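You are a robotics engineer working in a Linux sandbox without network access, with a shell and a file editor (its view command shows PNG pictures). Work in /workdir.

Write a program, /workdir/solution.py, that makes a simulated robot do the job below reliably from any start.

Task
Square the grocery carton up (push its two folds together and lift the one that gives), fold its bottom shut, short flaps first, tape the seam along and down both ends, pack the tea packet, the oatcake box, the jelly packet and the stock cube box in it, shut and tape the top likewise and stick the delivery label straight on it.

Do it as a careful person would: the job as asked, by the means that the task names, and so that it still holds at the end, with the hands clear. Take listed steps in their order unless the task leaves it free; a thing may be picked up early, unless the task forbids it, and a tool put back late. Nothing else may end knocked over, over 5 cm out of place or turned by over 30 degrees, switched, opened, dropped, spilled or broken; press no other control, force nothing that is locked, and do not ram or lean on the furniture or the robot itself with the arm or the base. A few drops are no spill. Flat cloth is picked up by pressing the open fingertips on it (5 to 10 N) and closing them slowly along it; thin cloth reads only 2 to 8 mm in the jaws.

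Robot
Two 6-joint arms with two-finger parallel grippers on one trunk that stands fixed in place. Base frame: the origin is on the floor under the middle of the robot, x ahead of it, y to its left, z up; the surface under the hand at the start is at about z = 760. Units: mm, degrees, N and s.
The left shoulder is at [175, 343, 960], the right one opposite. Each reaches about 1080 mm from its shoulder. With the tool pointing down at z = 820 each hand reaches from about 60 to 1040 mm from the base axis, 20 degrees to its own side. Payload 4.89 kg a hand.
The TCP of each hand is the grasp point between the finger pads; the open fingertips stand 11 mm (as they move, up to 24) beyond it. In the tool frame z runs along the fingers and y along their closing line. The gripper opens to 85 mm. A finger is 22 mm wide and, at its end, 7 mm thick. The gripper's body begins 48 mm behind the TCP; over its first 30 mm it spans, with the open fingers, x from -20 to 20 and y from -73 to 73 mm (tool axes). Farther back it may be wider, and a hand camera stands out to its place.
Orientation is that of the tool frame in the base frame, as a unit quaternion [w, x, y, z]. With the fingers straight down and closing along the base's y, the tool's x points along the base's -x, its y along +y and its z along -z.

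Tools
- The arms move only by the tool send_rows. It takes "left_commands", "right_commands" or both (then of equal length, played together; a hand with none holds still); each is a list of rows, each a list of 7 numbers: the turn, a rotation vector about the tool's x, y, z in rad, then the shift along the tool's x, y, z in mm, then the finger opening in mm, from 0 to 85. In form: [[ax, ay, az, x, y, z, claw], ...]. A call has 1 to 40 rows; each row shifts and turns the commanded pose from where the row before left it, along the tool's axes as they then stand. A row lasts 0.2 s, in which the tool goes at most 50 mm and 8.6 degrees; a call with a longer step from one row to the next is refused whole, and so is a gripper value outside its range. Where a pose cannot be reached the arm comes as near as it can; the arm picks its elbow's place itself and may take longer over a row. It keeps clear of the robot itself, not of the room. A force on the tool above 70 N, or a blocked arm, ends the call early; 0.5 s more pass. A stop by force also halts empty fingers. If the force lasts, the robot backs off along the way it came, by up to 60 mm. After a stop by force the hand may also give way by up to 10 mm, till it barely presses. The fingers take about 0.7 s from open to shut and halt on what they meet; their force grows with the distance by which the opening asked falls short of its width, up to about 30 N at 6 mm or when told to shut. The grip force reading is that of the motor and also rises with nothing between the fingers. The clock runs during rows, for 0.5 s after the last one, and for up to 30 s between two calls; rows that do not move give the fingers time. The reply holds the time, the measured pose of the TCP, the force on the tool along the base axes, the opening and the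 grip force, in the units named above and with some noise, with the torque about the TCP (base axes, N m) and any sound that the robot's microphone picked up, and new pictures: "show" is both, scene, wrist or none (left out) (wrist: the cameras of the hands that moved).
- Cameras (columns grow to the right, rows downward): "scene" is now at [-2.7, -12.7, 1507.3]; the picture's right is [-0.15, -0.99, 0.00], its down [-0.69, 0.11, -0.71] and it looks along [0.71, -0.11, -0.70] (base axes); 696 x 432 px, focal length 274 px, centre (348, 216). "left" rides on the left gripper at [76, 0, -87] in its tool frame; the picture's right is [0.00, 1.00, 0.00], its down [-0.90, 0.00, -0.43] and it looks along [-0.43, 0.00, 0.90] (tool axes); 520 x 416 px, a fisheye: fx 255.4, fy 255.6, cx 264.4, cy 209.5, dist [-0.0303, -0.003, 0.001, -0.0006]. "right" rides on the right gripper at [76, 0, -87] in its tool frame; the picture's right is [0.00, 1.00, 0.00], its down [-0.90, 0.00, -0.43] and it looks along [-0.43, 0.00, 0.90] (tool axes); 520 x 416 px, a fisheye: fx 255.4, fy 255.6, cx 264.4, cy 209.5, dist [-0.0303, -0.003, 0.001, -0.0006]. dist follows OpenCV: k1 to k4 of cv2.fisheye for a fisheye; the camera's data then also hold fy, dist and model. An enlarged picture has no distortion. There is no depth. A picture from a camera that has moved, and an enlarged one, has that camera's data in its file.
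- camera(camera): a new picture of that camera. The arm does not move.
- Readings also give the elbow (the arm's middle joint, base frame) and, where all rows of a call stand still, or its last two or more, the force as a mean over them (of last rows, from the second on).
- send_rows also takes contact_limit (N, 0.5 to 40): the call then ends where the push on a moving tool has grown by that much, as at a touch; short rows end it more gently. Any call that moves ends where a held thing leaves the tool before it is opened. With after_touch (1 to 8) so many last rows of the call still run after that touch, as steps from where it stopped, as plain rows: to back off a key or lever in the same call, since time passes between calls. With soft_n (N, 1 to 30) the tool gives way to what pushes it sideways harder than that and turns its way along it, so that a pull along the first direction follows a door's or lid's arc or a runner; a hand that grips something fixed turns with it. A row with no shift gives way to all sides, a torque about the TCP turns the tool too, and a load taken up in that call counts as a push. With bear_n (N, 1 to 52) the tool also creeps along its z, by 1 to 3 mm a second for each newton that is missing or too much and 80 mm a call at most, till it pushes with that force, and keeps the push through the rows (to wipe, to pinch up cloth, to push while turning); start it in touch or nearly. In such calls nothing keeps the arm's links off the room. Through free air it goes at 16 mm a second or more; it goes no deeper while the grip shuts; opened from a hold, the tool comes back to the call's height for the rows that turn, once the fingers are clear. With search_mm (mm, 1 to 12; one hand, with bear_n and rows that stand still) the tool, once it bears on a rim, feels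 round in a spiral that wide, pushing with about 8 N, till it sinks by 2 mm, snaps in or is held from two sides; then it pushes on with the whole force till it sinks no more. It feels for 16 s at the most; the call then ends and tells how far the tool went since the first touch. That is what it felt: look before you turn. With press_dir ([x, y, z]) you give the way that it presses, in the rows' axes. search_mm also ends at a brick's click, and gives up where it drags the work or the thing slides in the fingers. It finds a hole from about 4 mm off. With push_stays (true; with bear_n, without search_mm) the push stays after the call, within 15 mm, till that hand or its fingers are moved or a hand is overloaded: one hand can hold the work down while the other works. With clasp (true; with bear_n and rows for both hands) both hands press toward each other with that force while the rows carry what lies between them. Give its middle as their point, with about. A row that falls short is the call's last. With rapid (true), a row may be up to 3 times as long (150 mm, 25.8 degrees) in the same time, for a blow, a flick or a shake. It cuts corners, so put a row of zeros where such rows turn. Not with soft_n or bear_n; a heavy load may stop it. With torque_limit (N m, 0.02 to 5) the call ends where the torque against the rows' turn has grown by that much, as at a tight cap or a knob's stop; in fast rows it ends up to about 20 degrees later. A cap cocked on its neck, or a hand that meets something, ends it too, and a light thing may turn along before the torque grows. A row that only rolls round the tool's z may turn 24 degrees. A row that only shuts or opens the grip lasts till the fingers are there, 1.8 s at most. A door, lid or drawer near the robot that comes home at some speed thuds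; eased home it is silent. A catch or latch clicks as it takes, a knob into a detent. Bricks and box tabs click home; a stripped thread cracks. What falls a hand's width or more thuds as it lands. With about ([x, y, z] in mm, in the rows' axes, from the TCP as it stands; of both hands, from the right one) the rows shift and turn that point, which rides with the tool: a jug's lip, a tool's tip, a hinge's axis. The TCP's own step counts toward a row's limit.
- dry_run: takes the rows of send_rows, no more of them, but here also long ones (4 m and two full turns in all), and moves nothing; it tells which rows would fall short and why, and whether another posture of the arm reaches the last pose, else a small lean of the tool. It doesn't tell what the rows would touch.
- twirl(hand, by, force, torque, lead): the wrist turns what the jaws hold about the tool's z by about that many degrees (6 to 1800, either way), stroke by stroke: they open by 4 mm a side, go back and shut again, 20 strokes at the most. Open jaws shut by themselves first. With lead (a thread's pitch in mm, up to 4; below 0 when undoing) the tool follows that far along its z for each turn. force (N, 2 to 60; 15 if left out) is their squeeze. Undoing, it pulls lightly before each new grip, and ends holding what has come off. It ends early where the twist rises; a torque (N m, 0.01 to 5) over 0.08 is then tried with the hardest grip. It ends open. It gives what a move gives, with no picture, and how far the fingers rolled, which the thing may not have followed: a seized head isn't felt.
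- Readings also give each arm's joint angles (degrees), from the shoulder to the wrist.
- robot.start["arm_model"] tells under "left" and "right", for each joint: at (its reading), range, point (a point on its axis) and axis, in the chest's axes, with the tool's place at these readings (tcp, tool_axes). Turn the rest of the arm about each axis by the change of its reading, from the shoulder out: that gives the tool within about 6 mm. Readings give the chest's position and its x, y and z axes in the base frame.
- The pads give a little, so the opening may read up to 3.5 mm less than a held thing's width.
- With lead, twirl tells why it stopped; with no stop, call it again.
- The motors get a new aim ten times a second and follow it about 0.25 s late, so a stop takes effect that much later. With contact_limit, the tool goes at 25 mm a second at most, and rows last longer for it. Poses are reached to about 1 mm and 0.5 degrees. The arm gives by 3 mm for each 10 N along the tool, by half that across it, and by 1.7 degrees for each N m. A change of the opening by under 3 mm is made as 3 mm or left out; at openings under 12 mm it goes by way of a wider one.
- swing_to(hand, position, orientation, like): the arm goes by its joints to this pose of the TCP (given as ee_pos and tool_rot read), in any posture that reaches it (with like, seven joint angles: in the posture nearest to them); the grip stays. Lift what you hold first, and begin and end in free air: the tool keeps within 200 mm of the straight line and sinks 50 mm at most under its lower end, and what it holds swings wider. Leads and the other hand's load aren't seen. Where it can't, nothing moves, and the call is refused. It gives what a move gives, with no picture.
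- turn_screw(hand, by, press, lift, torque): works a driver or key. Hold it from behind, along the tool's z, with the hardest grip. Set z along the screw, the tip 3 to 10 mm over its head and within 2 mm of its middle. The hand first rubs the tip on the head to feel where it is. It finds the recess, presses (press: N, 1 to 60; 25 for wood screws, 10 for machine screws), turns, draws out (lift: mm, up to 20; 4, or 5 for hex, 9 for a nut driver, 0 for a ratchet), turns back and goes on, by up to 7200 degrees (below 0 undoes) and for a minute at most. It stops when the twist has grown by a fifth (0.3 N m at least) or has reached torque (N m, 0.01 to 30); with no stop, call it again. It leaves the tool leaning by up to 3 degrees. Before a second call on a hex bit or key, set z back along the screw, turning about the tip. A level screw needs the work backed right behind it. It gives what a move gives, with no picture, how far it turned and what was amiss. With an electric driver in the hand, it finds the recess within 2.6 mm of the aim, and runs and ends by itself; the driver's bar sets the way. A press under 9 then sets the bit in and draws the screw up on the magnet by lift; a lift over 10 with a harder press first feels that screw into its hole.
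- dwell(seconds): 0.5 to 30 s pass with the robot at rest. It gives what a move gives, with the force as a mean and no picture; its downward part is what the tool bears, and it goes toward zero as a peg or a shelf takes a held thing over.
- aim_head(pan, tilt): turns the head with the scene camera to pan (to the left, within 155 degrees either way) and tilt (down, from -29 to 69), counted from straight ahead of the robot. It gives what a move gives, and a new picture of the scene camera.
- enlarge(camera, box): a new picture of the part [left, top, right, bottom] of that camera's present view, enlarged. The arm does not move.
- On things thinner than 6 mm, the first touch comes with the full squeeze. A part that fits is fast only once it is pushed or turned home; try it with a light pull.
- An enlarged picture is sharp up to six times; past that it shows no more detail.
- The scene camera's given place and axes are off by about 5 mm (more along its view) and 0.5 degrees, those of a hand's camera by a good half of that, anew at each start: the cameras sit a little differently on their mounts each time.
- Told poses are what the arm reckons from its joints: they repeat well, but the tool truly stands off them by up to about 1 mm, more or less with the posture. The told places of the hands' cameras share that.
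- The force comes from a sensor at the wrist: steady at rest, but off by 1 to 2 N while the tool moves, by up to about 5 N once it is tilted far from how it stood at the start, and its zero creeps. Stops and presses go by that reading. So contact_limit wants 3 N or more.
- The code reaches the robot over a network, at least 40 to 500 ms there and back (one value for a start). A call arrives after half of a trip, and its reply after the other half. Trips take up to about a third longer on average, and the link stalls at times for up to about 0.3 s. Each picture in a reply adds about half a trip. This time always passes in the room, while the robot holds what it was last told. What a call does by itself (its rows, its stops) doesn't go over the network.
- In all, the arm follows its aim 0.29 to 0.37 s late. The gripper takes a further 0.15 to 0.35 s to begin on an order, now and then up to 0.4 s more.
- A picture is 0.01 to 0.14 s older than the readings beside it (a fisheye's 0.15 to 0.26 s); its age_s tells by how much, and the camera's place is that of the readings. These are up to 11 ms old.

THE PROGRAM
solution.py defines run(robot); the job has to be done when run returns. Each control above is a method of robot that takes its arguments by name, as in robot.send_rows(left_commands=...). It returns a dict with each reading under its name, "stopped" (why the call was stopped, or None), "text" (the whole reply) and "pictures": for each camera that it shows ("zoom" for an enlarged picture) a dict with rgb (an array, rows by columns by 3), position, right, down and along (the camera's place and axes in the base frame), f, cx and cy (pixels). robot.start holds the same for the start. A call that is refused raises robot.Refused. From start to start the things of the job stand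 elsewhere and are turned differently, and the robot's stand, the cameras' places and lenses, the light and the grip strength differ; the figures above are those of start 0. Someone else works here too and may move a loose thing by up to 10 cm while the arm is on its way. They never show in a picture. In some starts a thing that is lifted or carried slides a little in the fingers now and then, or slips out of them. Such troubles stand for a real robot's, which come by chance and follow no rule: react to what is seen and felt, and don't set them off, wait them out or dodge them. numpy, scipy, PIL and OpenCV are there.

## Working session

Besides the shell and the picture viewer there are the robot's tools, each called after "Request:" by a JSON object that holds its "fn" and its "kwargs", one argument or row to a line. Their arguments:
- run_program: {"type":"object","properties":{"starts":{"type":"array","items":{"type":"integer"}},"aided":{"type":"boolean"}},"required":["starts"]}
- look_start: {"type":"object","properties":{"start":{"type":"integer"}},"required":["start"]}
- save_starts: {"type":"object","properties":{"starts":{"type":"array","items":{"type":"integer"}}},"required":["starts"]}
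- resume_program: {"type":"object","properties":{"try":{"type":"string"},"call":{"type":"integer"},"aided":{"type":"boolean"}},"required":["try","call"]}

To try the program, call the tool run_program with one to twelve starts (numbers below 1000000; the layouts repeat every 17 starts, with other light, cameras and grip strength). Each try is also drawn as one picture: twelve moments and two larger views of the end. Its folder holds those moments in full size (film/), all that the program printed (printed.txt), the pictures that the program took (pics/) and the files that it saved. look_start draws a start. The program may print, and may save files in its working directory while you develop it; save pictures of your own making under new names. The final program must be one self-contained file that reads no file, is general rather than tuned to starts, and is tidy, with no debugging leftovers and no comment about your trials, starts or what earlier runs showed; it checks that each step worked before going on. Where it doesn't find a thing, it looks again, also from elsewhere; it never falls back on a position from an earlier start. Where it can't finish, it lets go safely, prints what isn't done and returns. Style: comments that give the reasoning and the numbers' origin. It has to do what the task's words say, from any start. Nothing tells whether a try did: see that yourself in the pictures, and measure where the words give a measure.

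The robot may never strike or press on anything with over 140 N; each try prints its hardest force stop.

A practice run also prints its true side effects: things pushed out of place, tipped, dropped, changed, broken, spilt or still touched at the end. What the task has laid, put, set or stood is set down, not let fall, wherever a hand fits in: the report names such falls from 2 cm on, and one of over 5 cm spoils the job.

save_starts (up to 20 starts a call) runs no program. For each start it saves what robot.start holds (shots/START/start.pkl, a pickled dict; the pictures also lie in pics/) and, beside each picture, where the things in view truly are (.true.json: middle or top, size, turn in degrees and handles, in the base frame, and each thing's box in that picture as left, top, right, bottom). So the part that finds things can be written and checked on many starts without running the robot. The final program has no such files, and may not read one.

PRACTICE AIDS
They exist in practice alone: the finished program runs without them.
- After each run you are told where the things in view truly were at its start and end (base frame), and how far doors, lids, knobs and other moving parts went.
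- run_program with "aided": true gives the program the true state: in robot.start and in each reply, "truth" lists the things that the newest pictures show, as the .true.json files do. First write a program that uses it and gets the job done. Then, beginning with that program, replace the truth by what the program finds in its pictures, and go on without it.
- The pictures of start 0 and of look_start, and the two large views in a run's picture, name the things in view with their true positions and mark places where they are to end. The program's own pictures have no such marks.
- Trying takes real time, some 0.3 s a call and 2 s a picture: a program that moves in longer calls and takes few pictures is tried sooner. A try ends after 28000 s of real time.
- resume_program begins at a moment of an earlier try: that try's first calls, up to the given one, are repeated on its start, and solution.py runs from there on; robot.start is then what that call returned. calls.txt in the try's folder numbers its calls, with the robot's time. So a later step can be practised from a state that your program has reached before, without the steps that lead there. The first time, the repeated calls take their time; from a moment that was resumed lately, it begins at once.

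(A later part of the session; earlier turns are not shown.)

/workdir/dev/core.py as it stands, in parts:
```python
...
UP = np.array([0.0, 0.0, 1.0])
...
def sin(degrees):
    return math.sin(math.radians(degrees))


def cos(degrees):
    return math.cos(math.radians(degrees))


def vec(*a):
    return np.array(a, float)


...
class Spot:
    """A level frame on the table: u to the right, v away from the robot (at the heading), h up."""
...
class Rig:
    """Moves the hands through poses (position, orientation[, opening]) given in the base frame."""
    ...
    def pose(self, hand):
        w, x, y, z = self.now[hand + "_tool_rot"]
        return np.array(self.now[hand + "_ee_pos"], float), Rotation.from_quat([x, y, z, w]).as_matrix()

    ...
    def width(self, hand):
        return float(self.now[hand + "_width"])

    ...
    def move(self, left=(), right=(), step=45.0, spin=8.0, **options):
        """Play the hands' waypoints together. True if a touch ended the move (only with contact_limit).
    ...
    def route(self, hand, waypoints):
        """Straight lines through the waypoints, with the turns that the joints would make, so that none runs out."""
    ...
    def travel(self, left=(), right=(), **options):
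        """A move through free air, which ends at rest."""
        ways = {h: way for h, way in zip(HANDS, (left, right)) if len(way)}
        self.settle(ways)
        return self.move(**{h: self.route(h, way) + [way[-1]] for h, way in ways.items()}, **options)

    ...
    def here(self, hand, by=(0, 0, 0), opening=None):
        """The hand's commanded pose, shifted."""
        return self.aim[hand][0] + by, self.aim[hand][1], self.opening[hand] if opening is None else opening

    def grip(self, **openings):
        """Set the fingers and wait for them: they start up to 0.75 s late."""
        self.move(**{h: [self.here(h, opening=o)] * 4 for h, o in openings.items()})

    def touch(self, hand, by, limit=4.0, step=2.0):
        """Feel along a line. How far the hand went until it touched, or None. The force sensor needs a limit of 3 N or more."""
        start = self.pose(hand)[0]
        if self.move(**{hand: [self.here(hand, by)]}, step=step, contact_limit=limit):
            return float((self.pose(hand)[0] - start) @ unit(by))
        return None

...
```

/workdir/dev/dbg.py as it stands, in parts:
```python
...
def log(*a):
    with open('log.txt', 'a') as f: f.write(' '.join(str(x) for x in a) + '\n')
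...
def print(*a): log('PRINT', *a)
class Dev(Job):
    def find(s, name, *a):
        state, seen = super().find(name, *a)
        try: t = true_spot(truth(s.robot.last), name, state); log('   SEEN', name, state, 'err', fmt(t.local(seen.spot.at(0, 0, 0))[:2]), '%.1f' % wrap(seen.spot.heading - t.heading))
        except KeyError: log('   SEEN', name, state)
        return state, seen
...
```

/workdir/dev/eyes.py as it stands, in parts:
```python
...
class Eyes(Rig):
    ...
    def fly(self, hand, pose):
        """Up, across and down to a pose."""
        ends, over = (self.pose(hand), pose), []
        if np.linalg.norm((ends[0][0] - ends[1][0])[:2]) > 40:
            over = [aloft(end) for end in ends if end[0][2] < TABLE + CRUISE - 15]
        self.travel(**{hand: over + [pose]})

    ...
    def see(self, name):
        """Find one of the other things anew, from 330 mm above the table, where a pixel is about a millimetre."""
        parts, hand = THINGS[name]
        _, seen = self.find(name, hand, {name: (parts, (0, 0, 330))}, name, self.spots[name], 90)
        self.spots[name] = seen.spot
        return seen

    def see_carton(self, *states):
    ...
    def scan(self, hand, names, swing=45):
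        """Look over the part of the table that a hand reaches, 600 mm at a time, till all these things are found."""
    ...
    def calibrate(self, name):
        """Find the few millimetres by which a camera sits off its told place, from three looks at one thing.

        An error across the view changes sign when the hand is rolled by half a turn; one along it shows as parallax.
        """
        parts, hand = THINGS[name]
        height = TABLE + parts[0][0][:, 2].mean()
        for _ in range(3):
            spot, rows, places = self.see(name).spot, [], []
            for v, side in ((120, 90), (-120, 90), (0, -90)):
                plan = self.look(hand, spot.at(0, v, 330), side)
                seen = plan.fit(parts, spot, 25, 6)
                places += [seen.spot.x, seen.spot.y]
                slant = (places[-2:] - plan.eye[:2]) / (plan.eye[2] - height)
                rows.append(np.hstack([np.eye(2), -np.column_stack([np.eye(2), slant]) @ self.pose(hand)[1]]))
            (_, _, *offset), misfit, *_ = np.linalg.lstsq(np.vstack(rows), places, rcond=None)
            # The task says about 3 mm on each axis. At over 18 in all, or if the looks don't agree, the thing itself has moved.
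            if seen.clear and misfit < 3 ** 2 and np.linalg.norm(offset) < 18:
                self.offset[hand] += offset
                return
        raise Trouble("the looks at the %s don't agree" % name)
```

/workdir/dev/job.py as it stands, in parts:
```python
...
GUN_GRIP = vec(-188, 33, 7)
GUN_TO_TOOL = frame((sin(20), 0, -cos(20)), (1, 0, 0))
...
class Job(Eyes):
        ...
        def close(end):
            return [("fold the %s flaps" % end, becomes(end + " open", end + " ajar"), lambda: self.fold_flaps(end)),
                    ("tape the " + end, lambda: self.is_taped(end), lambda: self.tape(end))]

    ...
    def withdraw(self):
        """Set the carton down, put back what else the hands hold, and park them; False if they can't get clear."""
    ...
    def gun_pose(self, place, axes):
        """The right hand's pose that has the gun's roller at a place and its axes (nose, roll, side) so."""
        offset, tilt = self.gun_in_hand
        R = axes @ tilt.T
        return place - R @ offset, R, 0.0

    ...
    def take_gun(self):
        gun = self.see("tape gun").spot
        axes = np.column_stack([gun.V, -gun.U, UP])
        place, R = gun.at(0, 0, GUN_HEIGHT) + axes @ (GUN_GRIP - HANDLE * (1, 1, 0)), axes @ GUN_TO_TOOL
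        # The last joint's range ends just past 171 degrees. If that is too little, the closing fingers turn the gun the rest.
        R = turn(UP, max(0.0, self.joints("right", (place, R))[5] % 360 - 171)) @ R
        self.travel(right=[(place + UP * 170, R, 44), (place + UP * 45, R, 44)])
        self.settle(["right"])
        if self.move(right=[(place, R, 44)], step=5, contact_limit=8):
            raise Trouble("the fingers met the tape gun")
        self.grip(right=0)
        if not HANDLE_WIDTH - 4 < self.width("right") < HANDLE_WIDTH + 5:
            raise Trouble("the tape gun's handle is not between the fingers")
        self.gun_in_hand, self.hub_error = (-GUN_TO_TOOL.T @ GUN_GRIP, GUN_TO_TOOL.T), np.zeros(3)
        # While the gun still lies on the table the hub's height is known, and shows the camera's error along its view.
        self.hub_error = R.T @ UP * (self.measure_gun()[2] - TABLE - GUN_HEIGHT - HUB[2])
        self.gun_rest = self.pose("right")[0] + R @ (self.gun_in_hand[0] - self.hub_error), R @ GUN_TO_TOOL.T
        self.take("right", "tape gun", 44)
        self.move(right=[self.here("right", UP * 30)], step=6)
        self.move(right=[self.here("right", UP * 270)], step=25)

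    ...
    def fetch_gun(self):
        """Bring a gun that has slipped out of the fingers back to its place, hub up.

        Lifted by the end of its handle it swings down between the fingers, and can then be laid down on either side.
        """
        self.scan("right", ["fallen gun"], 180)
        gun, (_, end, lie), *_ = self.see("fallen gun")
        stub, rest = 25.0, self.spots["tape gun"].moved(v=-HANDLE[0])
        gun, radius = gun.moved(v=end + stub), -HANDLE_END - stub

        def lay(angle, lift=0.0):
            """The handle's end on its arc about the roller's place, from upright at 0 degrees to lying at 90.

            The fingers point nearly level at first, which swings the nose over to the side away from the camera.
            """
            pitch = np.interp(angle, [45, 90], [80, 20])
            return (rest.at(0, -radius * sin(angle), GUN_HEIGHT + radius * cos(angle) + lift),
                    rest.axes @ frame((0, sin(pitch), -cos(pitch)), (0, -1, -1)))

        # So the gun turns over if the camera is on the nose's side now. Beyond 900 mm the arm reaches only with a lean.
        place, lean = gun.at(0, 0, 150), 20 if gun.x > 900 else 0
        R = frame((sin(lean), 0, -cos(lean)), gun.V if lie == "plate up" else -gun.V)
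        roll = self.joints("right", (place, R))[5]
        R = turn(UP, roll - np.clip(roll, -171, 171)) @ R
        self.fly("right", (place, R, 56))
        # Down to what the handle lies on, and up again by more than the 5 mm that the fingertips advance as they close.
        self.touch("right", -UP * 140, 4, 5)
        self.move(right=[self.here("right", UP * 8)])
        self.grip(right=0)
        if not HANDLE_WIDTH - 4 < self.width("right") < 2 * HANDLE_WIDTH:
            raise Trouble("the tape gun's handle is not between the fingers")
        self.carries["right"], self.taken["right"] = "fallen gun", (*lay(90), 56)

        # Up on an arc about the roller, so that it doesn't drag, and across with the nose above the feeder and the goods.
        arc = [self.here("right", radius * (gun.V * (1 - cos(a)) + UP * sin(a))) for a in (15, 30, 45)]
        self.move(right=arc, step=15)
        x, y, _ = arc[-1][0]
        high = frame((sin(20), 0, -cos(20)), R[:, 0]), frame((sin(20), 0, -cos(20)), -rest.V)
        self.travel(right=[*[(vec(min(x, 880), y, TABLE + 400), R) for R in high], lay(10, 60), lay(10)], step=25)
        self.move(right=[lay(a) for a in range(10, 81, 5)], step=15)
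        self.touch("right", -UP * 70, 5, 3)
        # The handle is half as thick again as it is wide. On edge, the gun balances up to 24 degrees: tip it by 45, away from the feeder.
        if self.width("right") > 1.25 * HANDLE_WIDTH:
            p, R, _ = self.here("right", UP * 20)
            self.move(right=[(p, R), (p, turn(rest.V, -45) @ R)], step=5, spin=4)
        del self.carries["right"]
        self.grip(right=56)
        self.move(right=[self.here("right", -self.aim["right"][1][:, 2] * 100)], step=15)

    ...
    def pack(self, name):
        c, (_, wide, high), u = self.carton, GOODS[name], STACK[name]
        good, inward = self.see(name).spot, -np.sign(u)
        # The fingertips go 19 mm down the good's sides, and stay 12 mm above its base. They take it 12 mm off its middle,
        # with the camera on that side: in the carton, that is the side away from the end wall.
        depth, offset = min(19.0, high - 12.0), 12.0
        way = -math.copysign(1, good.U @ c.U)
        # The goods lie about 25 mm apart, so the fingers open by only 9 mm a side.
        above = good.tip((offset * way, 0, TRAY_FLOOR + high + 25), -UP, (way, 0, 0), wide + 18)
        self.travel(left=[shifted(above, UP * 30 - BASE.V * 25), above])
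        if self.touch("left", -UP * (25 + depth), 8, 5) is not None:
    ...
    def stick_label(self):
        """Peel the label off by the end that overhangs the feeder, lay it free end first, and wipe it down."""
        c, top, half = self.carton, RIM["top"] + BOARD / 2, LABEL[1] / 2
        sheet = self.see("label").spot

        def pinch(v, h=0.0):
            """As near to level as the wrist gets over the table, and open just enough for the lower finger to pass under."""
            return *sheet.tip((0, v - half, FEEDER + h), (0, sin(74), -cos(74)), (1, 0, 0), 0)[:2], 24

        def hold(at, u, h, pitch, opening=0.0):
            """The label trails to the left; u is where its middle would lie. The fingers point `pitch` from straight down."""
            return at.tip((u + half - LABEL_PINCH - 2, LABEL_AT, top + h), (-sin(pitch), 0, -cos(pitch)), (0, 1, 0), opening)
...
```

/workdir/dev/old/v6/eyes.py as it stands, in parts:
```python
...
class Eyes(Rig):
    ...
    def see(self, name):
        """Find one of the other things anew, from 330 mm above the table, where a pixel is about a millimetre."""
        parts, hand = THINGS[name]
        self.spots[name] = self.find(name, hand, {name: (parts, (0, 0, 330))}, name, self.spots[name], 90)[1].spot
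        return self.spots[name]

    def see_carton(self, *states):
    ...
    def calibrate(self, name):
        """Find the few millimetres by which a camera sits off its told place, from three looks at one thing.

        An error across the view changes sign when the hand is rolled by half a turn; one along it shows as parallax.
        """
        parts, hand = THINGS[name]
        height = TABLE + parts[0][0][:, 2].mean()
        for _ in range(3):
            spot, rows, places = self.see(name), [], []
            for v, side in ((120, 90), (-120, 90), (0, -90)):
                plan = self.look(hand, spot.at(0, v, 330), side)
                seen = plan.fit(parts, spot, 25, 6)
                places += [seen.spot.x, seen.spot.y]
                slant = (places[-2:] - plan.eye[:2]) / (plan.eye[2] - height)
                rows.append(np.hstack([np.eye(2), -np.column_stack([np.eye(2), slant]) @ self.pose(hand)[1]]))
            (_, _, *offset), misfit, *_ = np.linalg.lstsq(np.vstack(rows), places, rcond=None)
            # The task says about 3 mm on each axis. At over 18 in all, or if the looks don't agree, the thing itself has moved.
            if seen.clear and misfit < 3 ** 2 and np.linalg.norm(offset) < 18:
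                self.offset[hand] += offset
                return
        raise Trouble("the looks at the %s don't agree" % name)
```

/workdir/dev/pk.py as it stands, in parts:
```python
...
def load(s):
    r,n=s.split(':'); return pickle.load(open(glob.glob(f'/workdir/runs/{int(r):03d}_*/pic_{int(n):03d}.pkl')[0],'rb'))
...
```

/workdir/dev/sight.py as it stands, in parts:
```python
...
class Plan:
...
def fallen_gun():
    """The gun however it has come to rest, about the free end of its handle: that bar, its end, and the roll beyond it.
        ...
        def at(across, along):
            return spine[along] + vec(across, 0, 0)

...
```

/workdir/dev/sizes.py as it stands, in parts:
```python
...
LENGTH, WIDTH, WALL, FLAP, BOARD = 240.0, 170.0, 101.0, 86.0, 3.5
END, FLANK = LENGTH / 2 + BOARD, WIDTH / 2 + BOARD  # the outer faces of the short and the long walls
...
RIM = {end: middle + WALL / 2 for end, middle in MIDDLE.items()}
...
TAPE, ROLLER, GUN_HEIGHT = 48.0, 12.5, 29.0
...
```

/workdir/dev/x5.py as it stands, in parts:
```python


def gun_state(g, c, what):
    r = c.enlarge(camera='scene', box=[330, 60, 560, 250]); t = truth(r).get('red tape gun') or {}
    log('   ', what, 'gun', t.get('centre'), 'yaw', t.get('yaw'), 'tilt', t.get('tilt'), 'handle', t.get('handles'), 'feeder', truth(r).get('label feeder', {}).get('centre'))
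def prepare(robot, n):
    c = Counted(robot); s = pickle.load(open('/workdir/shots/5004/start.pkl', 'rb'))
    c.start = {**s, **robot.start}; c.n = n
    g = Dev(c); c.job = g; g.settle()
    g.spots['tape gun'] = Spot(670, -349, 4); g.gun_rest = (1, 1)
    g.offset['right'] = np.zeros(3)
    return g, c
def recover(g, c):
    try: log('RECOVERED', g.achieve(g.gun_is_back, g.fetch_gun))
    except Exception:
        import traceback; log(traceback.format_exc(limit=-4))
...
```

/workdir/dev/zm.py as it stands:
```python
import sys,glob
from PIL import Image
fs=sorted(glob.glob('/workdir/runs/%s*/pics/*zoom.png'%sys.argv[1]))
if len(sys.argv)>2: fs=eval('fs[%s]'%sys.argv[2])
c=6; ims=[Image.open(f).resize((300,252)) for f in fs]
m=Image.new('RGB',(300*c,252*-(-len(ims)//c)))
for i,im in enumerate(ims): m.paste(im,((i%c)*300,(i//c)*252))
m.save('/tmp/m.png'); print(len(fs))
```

View /tmp/m.png

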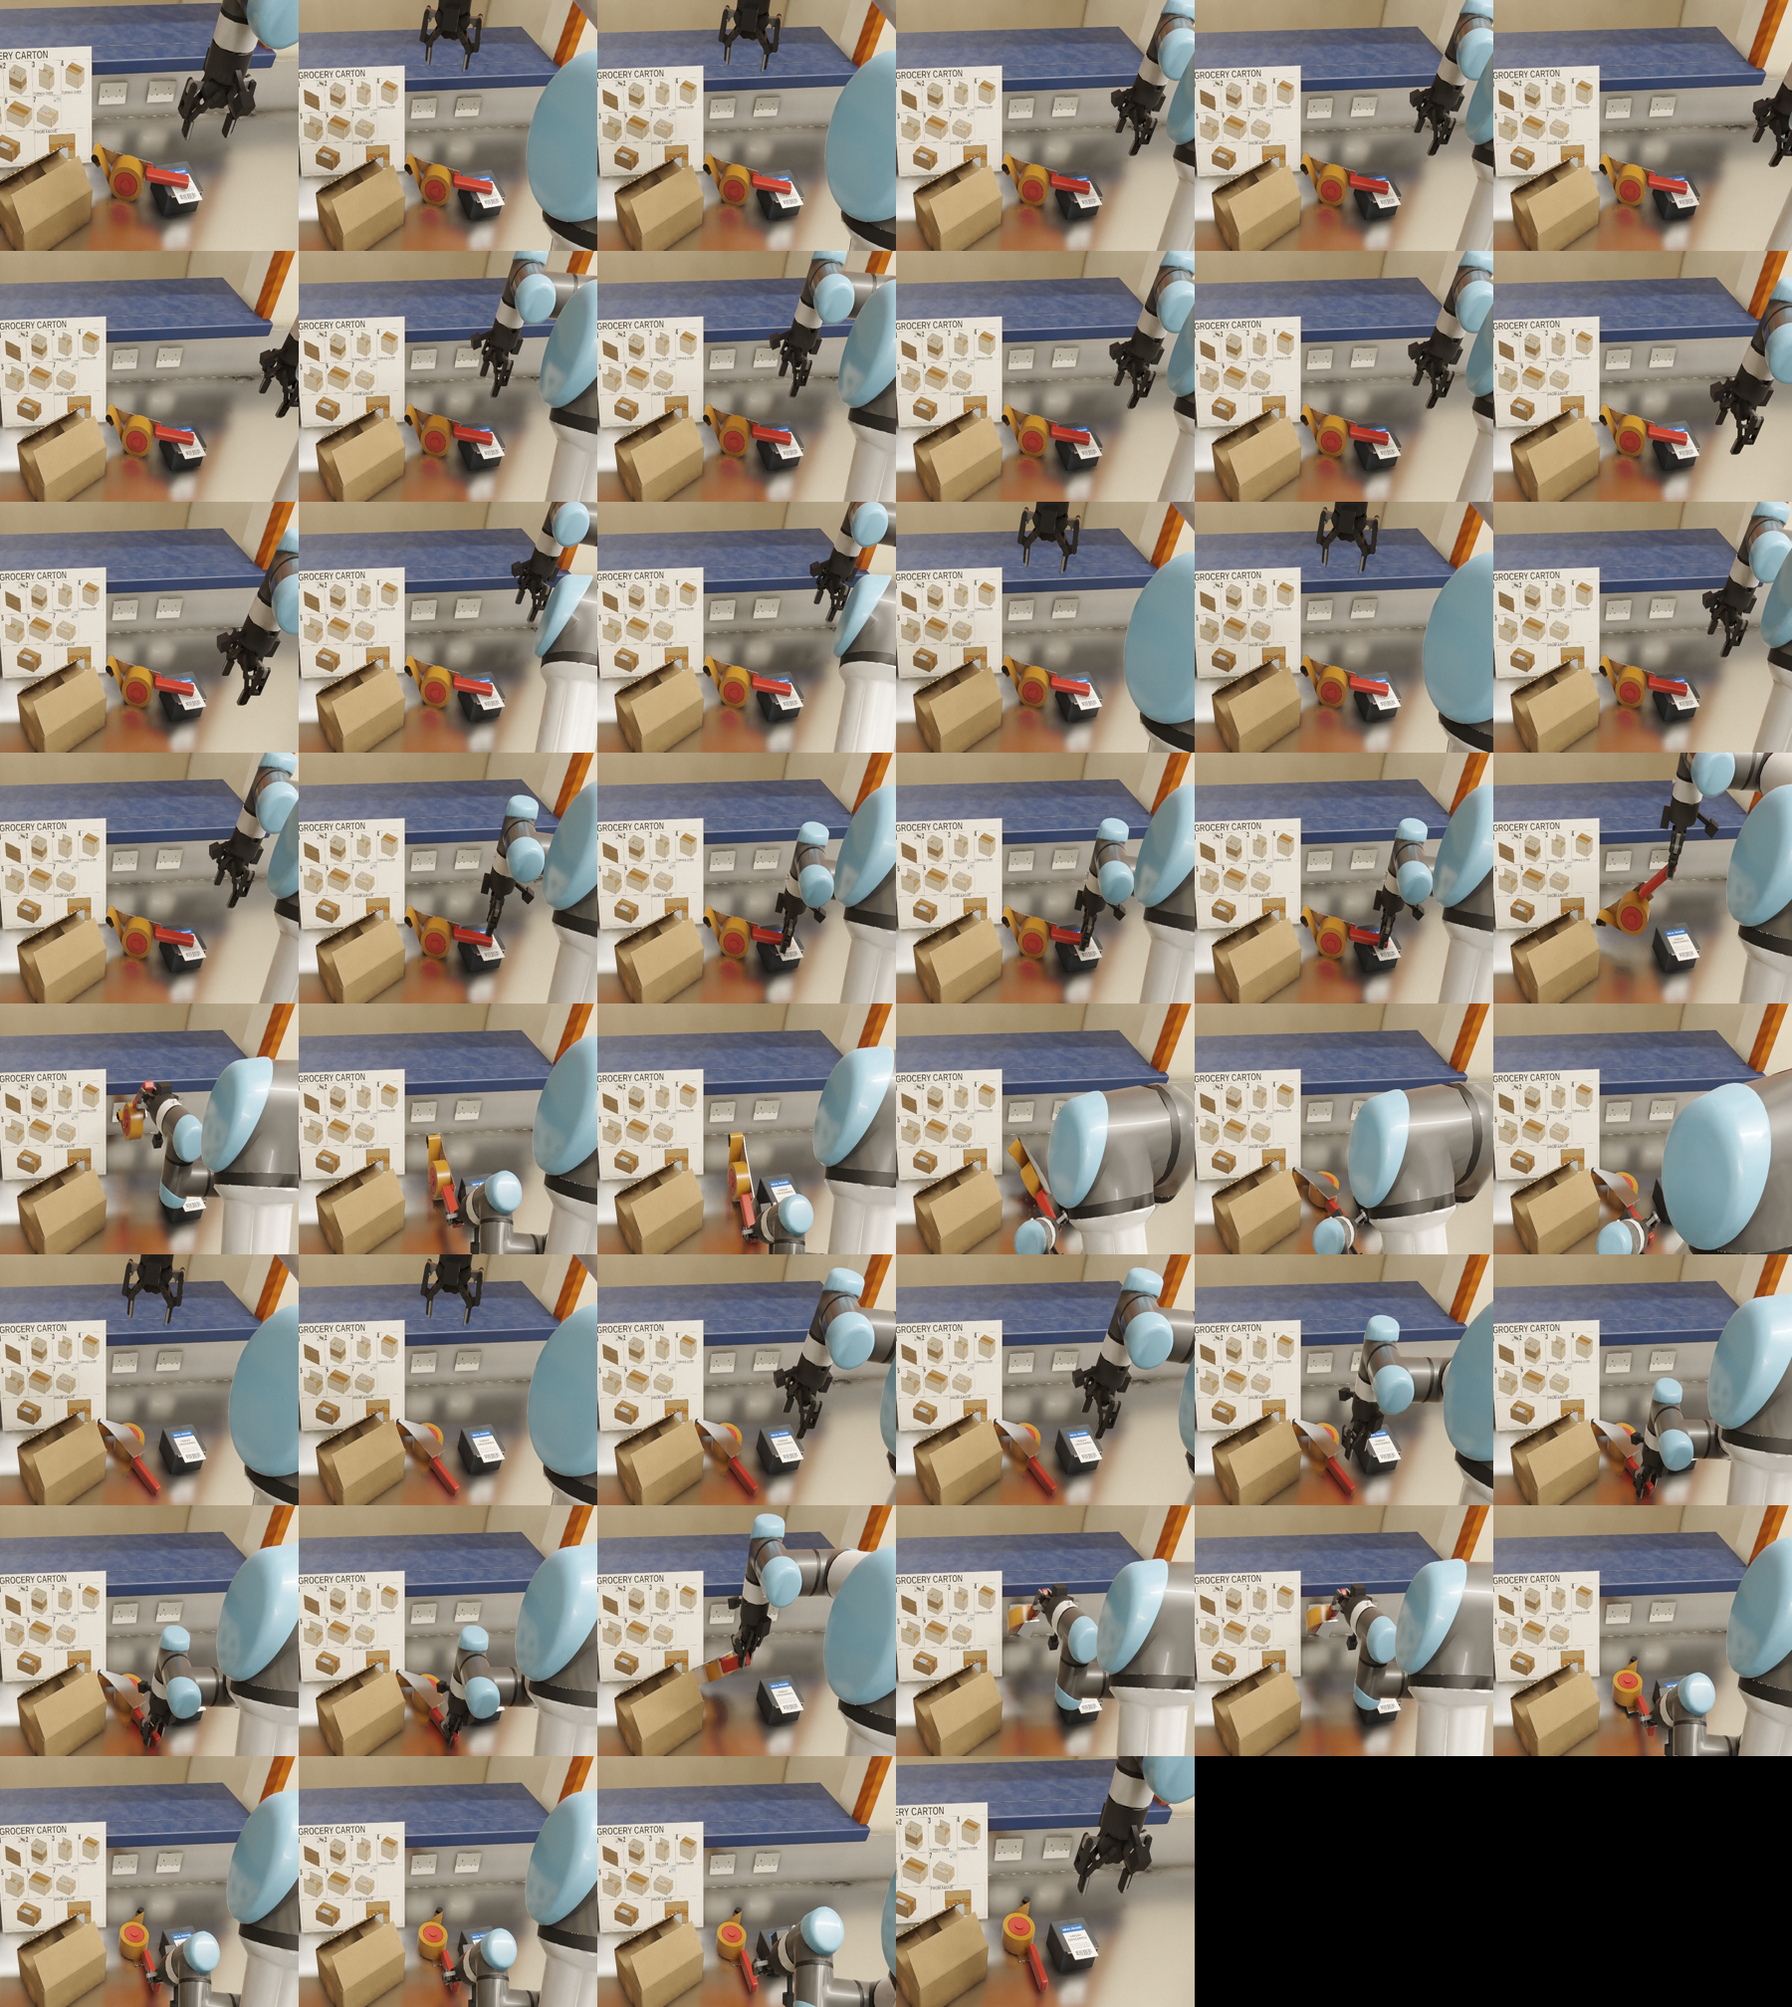

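```bash
cd /workdir/dev; python3 - <<'E'
def sub(f,a,b,n=1):
    s=open(f).read(); assert s.count(a)==n,(f,a,s.count(a)); open(f,'w').write(s.replace(a,b))
sub('eyes.py','''        _, seen = self.find(name, hand, {name: (parts, (0, 0, 330))}, name, self.spots[name], 90)
        self.spots[name] = seen.spot
        return seen
''','''        self.spots[name] = self.find(name, hand, {name: (parts, (0, 0, 330))}, name, self.spots[name], 90)[1].spot
        return self.spots[name]
''')
sub('eyes.py','self.see(name).spot, [], []','self.see(name), [], []')
sub('job.py','self.see("tape gun").spot','self.see("tape gun")')
sub('job.py','self.see(name).spot, ','self.see(name), ')
sub('job.py','self.see("label").spot','self.see("label")')
sub('job.py','''        self.scan("right", ["fallen gun"], 180)
        gun, (_, end, lie), *_ = self.see("fallen gun")
''','''        name = "fallen gun"
        self.scan("right", [name], 180)
        # From right above the handle's end, whose height isn't known, and with the picture's long side along the gun.
        gun = self.spots[name]
        gun, (_, end, lie), *_ = self.find(name, "right", {name: (fallen_gun(), (0, 0, 400))}, name, gun, gun.heading % 180 - 90)[1]
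''')
sub('job.py','''        self.carries["right"], self.taken["right"] = "fallen gun", (*lay(90), 56)
''','''        # The lightest squeeze lets the gun swing farthest.
        self.grip(right=self.width("right") - 2)
        self.carries["right"], self.taken["right"] = name, (*lay(90), 56)
''')
sub('job.py','self.touch("right", -UP * 70, 5, 3)','self.touch("right", -UP * 70, 9, 3)')
E
cat > /tmp/r.py <<'E'
def run(robot):
    g, c = prepare(robot, 391); c.box = (310, 40, 560, 250); g.opening['right'] = 0.0
    g.gun_in_hand, g.hub_error = (-GUN_TO_TOOL.T @ GUN_GRIP, GUN_TO_TOOL.T), np.zeros(3)
    cc, top = Spot(712, -40, 30.4), RIM['top'] + BOARD / 2
    def gun(u, h, tilt):
        nose = cc.U * sin(tilt) - UP * cos(tilt)
        return g.gun_pose(cc.at(u, 0, h), np.column_stack([nose, np.cross(nose, cc.V), -cc.V]))
    wall, low, first = END + ROLLER, top - 47, -33
    send = g.send
    def watched(poses, **o):
        send(poses, **o)
        if g.carries.get('right') == 'fallen gun': gun_state(g, c, '  tcp %s w%.1f f%.0f' % (g.pose('right')[0].round(), g.width('right'), g.now['right_grip_force']))
    g.send = watched
    g.move(right=[g.here("right", UP * 30)], step=6); g.move(right=[g.here("right", UP * 270)], step=25)
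    for k, where in enumerate((0.0, 0.4, 1.0, 2.0)):
        log('==== DROP', where)
        try:
            if k: g.take_gun()
            if where == 0: g.move(right=[g.here('right', -UP * 150)])
            elif where < 1:
                way = g.route('right', [gun(wall + 40, top + 90, first)]); g.move(right=way[:2] + way[1:2] * 2)
            else: g.travel(right=[gun(wall + 40, top + 90, first)] + [gun(wall + 25, low, first)] * (where > 1), step=30)
            g.carries = {}; g.grip(right=70); c.dwell(seconds=3); gun_state(g, c, 'fell'); g.withdraw(); recover(g, c)
        except Trouble as e: log('TROUBLE', e); g.withdraw(); recover(g, c)
        if g.gun_rest: return
E
./mk.sh core.py sizes.py sight.py eyes.py job.py dbg.py x5.py /tmp/r.py; cp /tmp/r.py x6.py
```

```text
(no output)
```

Request:
{"fn": "resume_program", "kwargs": {
  "try": "050_start5004",
  "call": 391,
  "aided": true
}}

```text
start 5004: the program crashed; ended at 1154 s after 6 calls; force stops 0; side effects: none; picture: runs/056_start5004/film.png
truly, at the start (base frame, mm): grocery carton middle [742.0, 72.0, 762.0], turned -91.0 degrees; tea packet middle [651.0, 322.0, 784.0], turned -91.0 degrees; grocery carton inside top [698.0, 73.0, 848.0], turned -91.0 degrees; oatcake box middle [730.0, 319.0, 784.0], turned -95.0 degrees; jelly packet middle [809.0, 315.0, 778.0], turned -92.0 degrees; stock cube box middle [888.0, 311.0, 777.0], turned -96.0 degrees; delivery label middle [718.0, -482.0, 835.0], turned -85.0 degrees; grocery carton back bottom flap middle [646.0, -97.0, 772.0], turned to 0.0 degrees (shut 90.0, open 0.0); grocery tray middle [770.0, 317.0, 766.0], turned -93.0 degrees; grocery carton back wall middle [740.0, -98.0, 772.0], turned to 178.0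 degrees (shut 90.0, open 0.0); grocery carton front bottom flap middle [648.0, 73.0, 762.0], turned to 0.0 degrees (shut 90.0, open 0.0); grocery carton left bottom flap middle [653.0, 108.0, 769.0], turned to 0.0 degrees (shut 90.0, open 0.0); grocery carton left wall middle [743.0, 107.0, 769.0], turned to 2.0 degrees (shut 90.0, open 0.0); grocery carton back top flap middle [834.0, -99.0, 772.0], turned to 0.0 degrees (shut 90.0, open 0.0); red tape gun middle [758.0, -326.0, 789.0], turned -1.0 degrees; grocery carton left top flap middle [832.0, 106.0, 769.0], turned to 0.0 degrees (shut 90.0, open 0.0)
truly, at the end (base frame, mm): grocery carton middle [788.0, 3.0, 812.0], turned -60.0 degrees; oatcake box middle [691.0, -1.0, 827.0], turned 120.0 degrees; stock cube box middle [745.0, -96.0, 808.0], turned -60.0 degrees; delivery label middle [718.0, -482.0, 835.0], turned -85.0 degrees; red tape gun middle [721.0, -371.0, 787.0], turned 35.0 degrees; label feeder middle [744.0, -479.0, 797.0], turned -85.0 degrees; grocery carton right wall middle [774.0, -147.0, 812.0], turned to 89.0 degrees (shut 90.0, open 0.0); grocery carton right top flap middle [752.0, -110.0, 861.0], turned to 88.1 degrees (shut 90.0, open 0.0); grocery carton back top flap middle [668.0, -69.0, 890.0], turned to 52.1 degrees (shut 90.0, open 0.0); grocery carton back wall middle [639.0, -86.0, 812.0], turned to 91.0 degrees (shut 90.0, open 0.0); grocery carton front top flap middle [762.0, -12.0, 894.0], turned to 44.3 degrees (shut 90.0, open 0.0); grocery carton left top flap middle [674.0, 27.0, 861.0], turned to 87.7 degrees (shut 90.0, open 0.0); grocery tray middle [770.0, 317.0, 766.0], turned -93.0 degrees; grocery carton left wall middle [652.0, 64.0, 812.0], turned to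 89.0 degrees (shut 90.0, open 0.0)
truly, parts that move: grocery carton back bottom flap turns from 90 (shut) to 0 (open) degrees: 0 at the start, 0 to 0 on the way, 0 at the end; grocery carton back wall turns from 90 (shut) to 0 (open) degrees: 178 at the start, 91 to 178 on the way, 91 at the end; grocery carton front bottom flap turns from 90 (shut) to 0 (open) degrees: 0 at the start, 0 to 0 on the way, 0 at the end; grocery carton left bottom flap turns from 90 (shut) to 0 (open) degrees: 0 at the start, 0 to 0 on the way, 0 at the end; grocery carton left wall turns from 90 (shut) to 0 (open) degrees: 2 at the start, 2 to 89 on the way, 89 at the end; grocery carton back top flap turns from 90 (shut) to 0 (open) degrees: 0 at the start, 0 to 52.1 on the way, 52.1 at the end; grocery carton left top flap turns from 90 (shut) to 0 (open) degrees: 0 at the start, 0 to 87.7 on the way, 87.7 at the end; grocery carton right wall turns from 90 (shut) to 0 (open) degrees: 89 at the start, 89 to 89 on the way, 89 at the end
Traceback (most recent call last):
  File "solution.py", line 1716, in run
    g.carries = {}; g.grip(right=70); c.dwell(seconds=3); gun_state(g, c, 'fell'); g.withdraw(); recover(g, c)
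                                                          ~~~~~~~~~^^^^^^^^^^^^^^
  File "solution.py", line 1680, in gun_state
    r = c.enlarge(camera='scene', box=[330, 60, 560, 250]); t = truth(r).get('red tape gun') or {}
  File "solution.py", line 1590, in call
    pickle.dump(dict(pic=p, truth=truth(r), who=who, now={k: v for k, v in g.now.items() if k not in ('pictures', 'truth')}, state=snapshot(g)), open('pic_%03d.pkl' % s.n, 'wb'))
    ~~~~~~~~~~~^^^^^^^^^^^^^^^^^^^^^^^^^^^^^^^^^^^^^^^^^^^^^^^^^^^^^^^^^^^^^^^^^^^^^^^^^^^^^^^^^^^^^^^^^^^^^^^^^^^^^^^^^^^^^^^^^^^^^^^^^^^^^^^^^^^^^^^^^^^^^^^^^^^^^^^^^^^^^^^^^^^
AttributeError: Can't get local object 'run.<locals>.watched'
```

```bash
cd /workdir/dev; python3 - <<'E'
s=open('x6.py').read()
s=s.replace('''    send = g.send
    def watched(poses, **o):
        send(poses, **o)''','''    def watched(g, poses, **o):
        Rig.send(g, poses, **o)''').replace("g.send = watched","Dev.send = watched")
open('x6.py','w').write(s)
E
./mk.sh core.py sizes.py sight.py eyes.py job.py dbg.py x5.py x6.py
```

```text
(no output)
```

Request:
{"fn": "resume_program", "kwargs": {
  "try": "050_start5004",
  "call": 391,
  "aided": true
}}

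```text
start 5004: the program ran to its end; ended at 1344 s after 80 calls; force stops 0; side effects: none; picture: runs/057_start5004/film.png
truly, at the start (base frame, mm): grocery carton middle [742.0, 72.0, 762.0], turned -91.0 degrees; tea packet middle [651.0, 322.0, 784.0], turned -91.0 degrees; grocery carton inside top [698.0, 73.0, 848.0], turned -91.0 degrees; oatcake box middle [730.0, 319.0, 784.0], turned -95.0 degrees; jelly packet middle [809.0, 315.0, 778.0], turned -92.0 degrees; stock cube box middle [888.0, 311.0, 777.0], turned -96.0 degrees; delivery label middle [718.0, -482.0, 835.0], turned -85.0 degrees; grocery carton back bottom flap middle [646.0, -97.0, 772.0], turned to 0.0 degrees (shut 90.0, open 0.0); grocery tray middle [770.0, 317.0, 766.0], turned -93.0 degrees; grocery carton back wall middle [740.0, -98.0, 772.0], turned to 178.0 degrees (shut 90.0, open 0.0); grocery carton front bottom flap middle [648.0, 73.0, 762.0], turned to 0.0 degrees (shut 90.0, open 0.0); grocery carton left bottom flap middle [653.0, 108.0, 769.0], turned to 0.0 degrees (shut 90.0, open 0.0); grocery carton left wall middle [743.0, 107.0, 769.0], turned to 2.0 degrees (shut 90.0, open 0.0); grocery carton back top flap middle [834.0, -99.0, 772.0], turned to 0.0 degrees (shut 90.0, open 0.0); red tape gun middle [758.0, -326.0, 789.0], turned -1.0 degrees; grocery carton left top flap middle [832.0, 106.0, 769.0], turned to 0.0 degrees (shut 90.0, open 0.0)
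truly, at the end (base frame, mm): grocery carton middle [788.0, 3.0, 812.0], turned -60.0 degrees; oatcake box middle [691.0, -1.0, 827.0], turned 120.0 degrees; stock cube box middle [745.0, -96.0, 808.0], turned -60.0 degrees; delivery label middle [718.0, -482.0, 835.0], turned -85.0 degrees; label feeder middle [744.0, -479.0, 797.0], turned -85.0 degrees; red tape gun middle [755.0, -365.0, 789.0], turned 22.0 degrees; grocery tray middle [770.0, 317.0, 766.0], turned -93.0 degrees; grocery carton back top flap middle [668.0, -69.0, 890.0], turned to 52.1 degrees (shut 90.0, open 0.0); grocery carton right top flap middle [752.0, -110.0, 861.0], turned to 88.1 degrees (shut 90.0, open 0.0); grocery carton back wall middle [639.0, -86.0, 812.0], turned to 91.0 degrees (shut 90.0, open 0.0); grocery carton right wall middle [774.0, -147.0, 812.0], turned to 89.0 degrees (shut 90.0, open 0.0)
truly, parts that move: grocery carton back bottom flap turns from 90 (shut) to 0 (open) degrees: 0 at the start, 0 to 0 on the way, 0 at the end; grocery carton back wall turns from 90 (shut) to 0 (open) degrees: 178 at the start, 91 to 178 on the way, 91 at the end; grocery carton front bottom flap turns from 90 (shut) to 0 (open) degrees: 0 at the start, 0 to 0 on the way, 0 at the end; grocery carton left bottom flap turns from 90 (shut) to 0 (open) degrees: 0 at the start, 0 to 0 on the way, 0 at the end; grocery carton left wall turns from 90 (shut) to 0 (open) degrees: 2 at the start, 2 to 89 on the way, 89 at the end; grocery carton back top flap turns from 90 (shut) to 0 (open) degrees: 0 at the start, 0 to 52.1 on the way, 52.1 at the end; grocery carton left top flap turns from 90 (shut) to 0 (open) degrees: 0 at the start, 0 to 87.7 on the way, 87.7 at the end; grocery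 carton right wall turns from 90 (shut) to 0 (open) degrees: 89 at the start, 89 to 89 on the way, 89 at the end
```

```bash
cd /workdir; cat > dev/rec.sh <<'E'
grep "DROP\|^    *tcp\|^    *fell\|^    *end\|fit \|PRINT\|RECOV\|TROUB\|TOUCH\|Error" /workdir/runs/$1*/log.txt | sed 's/stopped in row//; s/ feeder.*//; s/\.0\b//g' | cut -c1-150
E
bash dev/rec.sh 057; python3 dev/zm.py 057 '-18:'
```

```text
==== DROP 0
    fell gun [755, -365, 789] yaw 22 tilt 0 handle [[674, -415, 789]]
    fit gun_is_back (663.1, -386.5, 8.7 deg) [0] q 0.28 1.00 0.0s
    fit fallen gun (625.6, -430.4, 20.2 deg) [22, 0, 'hub up'] q 0.70 0.66 2.3s
    fit find (621.2, -438.3, 20.9 deg) [22, 0, 'hub up'] q 0.87 1.00 0.2s
411 t1196 watched:1703<touch:295 |r 645,-428,855 e0.8,1.3,85 F-0.5,0.1,0.8 w56  13 (right hand): TOUCH
PRINT Trouble: the tape gun's handle is not between the fingers
    fit gun_is_back (664.1, -390, 10 deg) [0] q 0.30 1.00 0.0s
    fit fallen gun (625.7, -430.3, 20.1 deg) [22, 0, 'hub up'] q 0.71 0.67 2.0s
    fit find (618.7, -439, 20.9 deg) [22, 3, 'hub up'] q 0.87 1.00 0.2s
427 t1237 watched:1703<touch:295 |r 645,-428,855 e0.2,0.9,84.8 F0.2,-0.5,0.3 w56  13 (right hand): TOUCH
PRINT Trouble: the tape gun's handle is not between the fingers
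    fit gun_is_back (663.4, -388.4, 9.3 deg) [0] q 0.29 1.00 0.0s
    fit fallen gun (623.4, -431.4, 20.1 deg) [22, 3, 'hub up'] q 0.70 0.66 2.2s
    fit find (620.8, -437.9, 20.7 deg) [22, 0, 'hub up'] q 0.87 1.00 0.2s
443 t1279 watched:1703<touch:295 |r 644,-430,855 e0.1,-0.7,84.7 F0.8,-0.8,0.6 w56  13 (right hand): TOUCH
PRINT Trouble: the tape gun's handle is not between the fingers
    fit gun_is_back (661.7, -385.7, 7.8 deg) [0] q 0.28 1.00 0.0s
    fit fallen gun (625.4, -430.6, 20.3 deg) [22, 0, 'hub up'] q 0.68 0.66 2.3s
    fit find (620.6, -438.4, 20.9 deg) [22, 0, 'hub up'] q 0.86 1.00 0.2s
459 t1320 watched:1703<touch:295 |r 645,-431,855 e1.1,-1.1,84.9 F0.2,-0.3,0 w56  13 (right hand): TOUCH
PRINT Trouble: the tape gun's handle is not between the fingers
    fit gun_is_back (663.8, -389.3, 9.7 deg) [0] q 0.29 1.00 0.0s
RECOVERED False
    end gun [755, -365, 789] yaw 22 tilt 0 handle [[674, -415, 789]]
2
```

View /tmp/m.png

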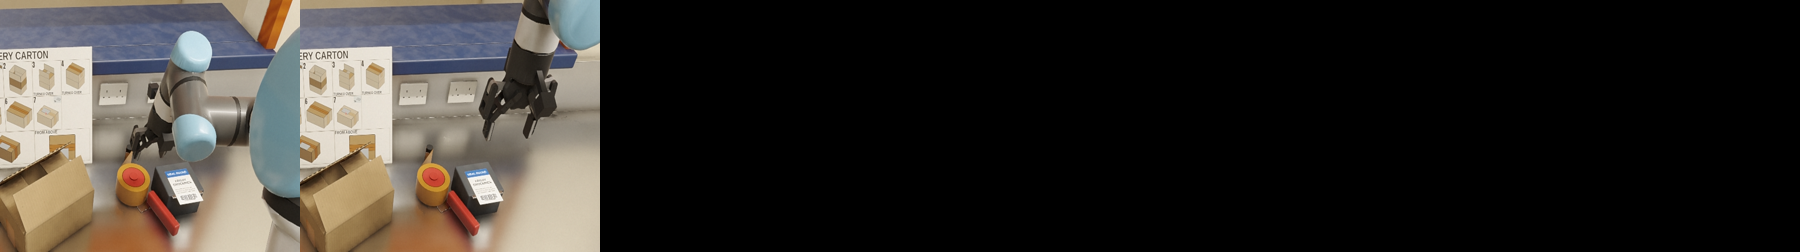

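```bash
cd /workdir/dev; python3 - <<'E'
def sub(f,a,b,n=1):
    s=open(f).read(); assert s.count(a)==n,(f,a,s.count(a)); open(f,'w').write(s.replace(a,b))
sub('job.py','gun, (_, end, lie), *_ = self.find','gun, (wide, end, lie), *_ = self.find')
sub('job.py','self.fly("right", (place, R, 56))','self.fly("right", (place, R, wide + 13))')
sub('job.py','stub, rest = 25.0,','stub, rest = 21.0,')
sub('job.py','''by more than the 5 mm that the fingertips advance as they close.''','''by more than the fingertips advance as they close.''')
sub('job.py','''        self.move(right=[self.here("right", UP * 8)])
''','''        self.move(right=[self.here("right", UP * 6)])
''')
sub('x6.py','        if g.gun_rest: return\n','        if g.gun_rest: return\n')
sub('x6.py',"    cc, top =","    g.offset['right'] = vec(0, 0, 0)\n    cc, top =")
E
python3 - <<'E'
import json,glob
for f in glob.glob('/workdir/shots/5004/pics/*.true.json'):
    for t in json.load(open(f))['things']:
        if 'feeder' in t['name'] or 'label' in t['name']: print(t)
E
./mk.sh core.py sizes.py sight.py eyes.py job.py dbg.py x5.py x6.py
```

```text
{'name': 'delivery label', 'centre': [718.0, -482.0, 835.0], 'size': [76.0, 114.0, 0.0], 'yaw': -85.0, 'tilt': 0, 'foot_top_z': [834.0, 836.0], 'box': [460, 187, 499, 214]}
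{'name': 'delivery label', 'centre': [718.0, -482.0, 835.0], 'size': [76.0, 114.0, 0.0], 'yaw': -85.0, 'tilt': 0, 'foot_top_z': [834.0, 836.0], 'box': [61, 219, 105, 271]}
{'name': 'delivery label', 'centre': [718.0, -482.0, 835.0], 'size': [76.0, 114.0, 0.0], 'yaw': -85.0, 'tilt': 0, 'foot_top_z': [834.0, 836.0]}
```

Request:
{"fn": "resume_program", "kwargs": {
  "try": "050_start5004",
  "call": 391,
  "aided": true
}}

```text
start 5004: the program ran to its end; ended at 1433 s after 106 calls; force stops 0; side effects: none; picture: runs/058_start5004/film.png
truly, at the start (base frame, mm): grocery carton middle [742.0, 72.0, 762.0], turned -91.0 degrees; tea packet middle [651.0, 322.0, 784.0], turned -91.0 degrees; grocery carton inside top [698.0, 73.0, 848.0], turned -91.0 degrees; oatcake box middle [730.0, 319.0, 784.0], turned -95.0 degrees; jelly packet middle [809.0, 315.0, 778.0], turned -92.0 degrees; stock cube box middle [888.0, 311.0, 777.0], turned -96.0 degrees; delivery label middle [718.0, -482.0, 835.0], turned -85.0 degrees; grocery carton back bottom flap middle [646.0, -97.0, 772.0], turned to 0.0 degrees (shut 90.0, open 0.0); grocery tray middle [770.0, 317.0, 766.0], turned -93.0 degrees; grocery carton back wall middle [740.0, -98.0, 772.0], turned to 178.0 degrees (shut 90.0, open 0.0); grocery carton front bottom flap middle [648.0, 73.0, 762.0], turned to 0.0 degrees (shut 90.0, open 0.0); grocery carton left bottom flap middle [653.0, 108.0, 769.0], turned to 0.0 degrees (shut 90.0, open 0.0); grocery carton left wall middle [743.0, 107.0, 769.0], turned to 2.0 degrees (shut 90.0, open 0.0); grocery carton back top flap middle [834.0, -99.0, 772.0], turned to 0.0 degrees (shut 90.0, open 0.0); red tape gun middle [758.0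, -326.0, 789.0], turned -1.0 degrees; grocery carton left top flap middle [832.0, 106.0, 769.0], turned to 0.0 degrees (shut 90.0, open 0.0)
truly, at the end (base frame, mm): grocery carton middle [787.0, 11.0, 812.0], turned -59.0 degrees; oatcake box middle [692.0, 3.0, 827.0], turned 122.0 degrees; stock cube box middle [749.0, -90.0, 808.0], turned -58.0 degrees; delivery label middle [718.0, -482.0, 835.0], turned -85.0 degrees; label feeder middle [744.0, -479.0, 797.0], turned -85.0 degrees; red tape gun middle [810.0, -264.0, 830.0], turned -64.0 degrees; grocery tray middle [770.0, 317.0, 766.0], turned -93.0 degrees; grocery carton back top flap middle [669.0, -62.0, 890.0], turned to 52.1 degrees (shut 90.0, open 0.0); grocery carton right top flap middle [753.0, -102.0, 861.0], turned to 88.1 degrees (shut 90.0, open 0.0); grocery carton back wall middle [639.0, -80.0, 812.0], turned to 90.9 degrees (shut 90.0, open 0.0); grocery carton right wall middle [775.0, -139.0, 812.0], turned to 89.1 degrees (shut 90.0, open 0.0); grocery carton left wall middle [651.0, 70.0, 812.0], turned to 89.1 degrees (shut 90.0, open 0.0)
truly, parts that move: grocery carton back bottom flap turns from 90 (shut) to 0 (open) degrees: 0 at the start, 0 to 0 on the way, 0 at the end; grocery carton back wall turns from 90 (shut) to 0 (open) degrees: 178 at the start, 90.9 to 178 on the way, 90.9 at the end; grocery carton front bottom flap turns from 90 (shut) to 0 (open) degrees: 0 at the start, 0 to 90 on the way, 90 at the end; grocery carton left bottom flap turns from 90 (shut) to 0 (open) degrees: 0 at the start, 0 to 89.7 on the way, 89.7 at the end; grocery carton left wall turns from 90 (shut) to 0 (open) degrees: 2 at the start, 2 to 89.1 on the way, 89.1 at the end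; grocery carton back top flap turns from 90 (shut) to 0 (open) degrees: 0 at the start, 0 to 63.1 on the way, 52.1 at the end; grocery carton left top flap turns from 90 (shut) to 0 (open) degrees: 0 at the start, 0 to 87.7 on the way, 87.7 at the end; grocery carton right wall turns from 90 (shut) to 0 (open) degrees: 89 at the start, 89 to 89.1 on the way, 89.1 at the end
```

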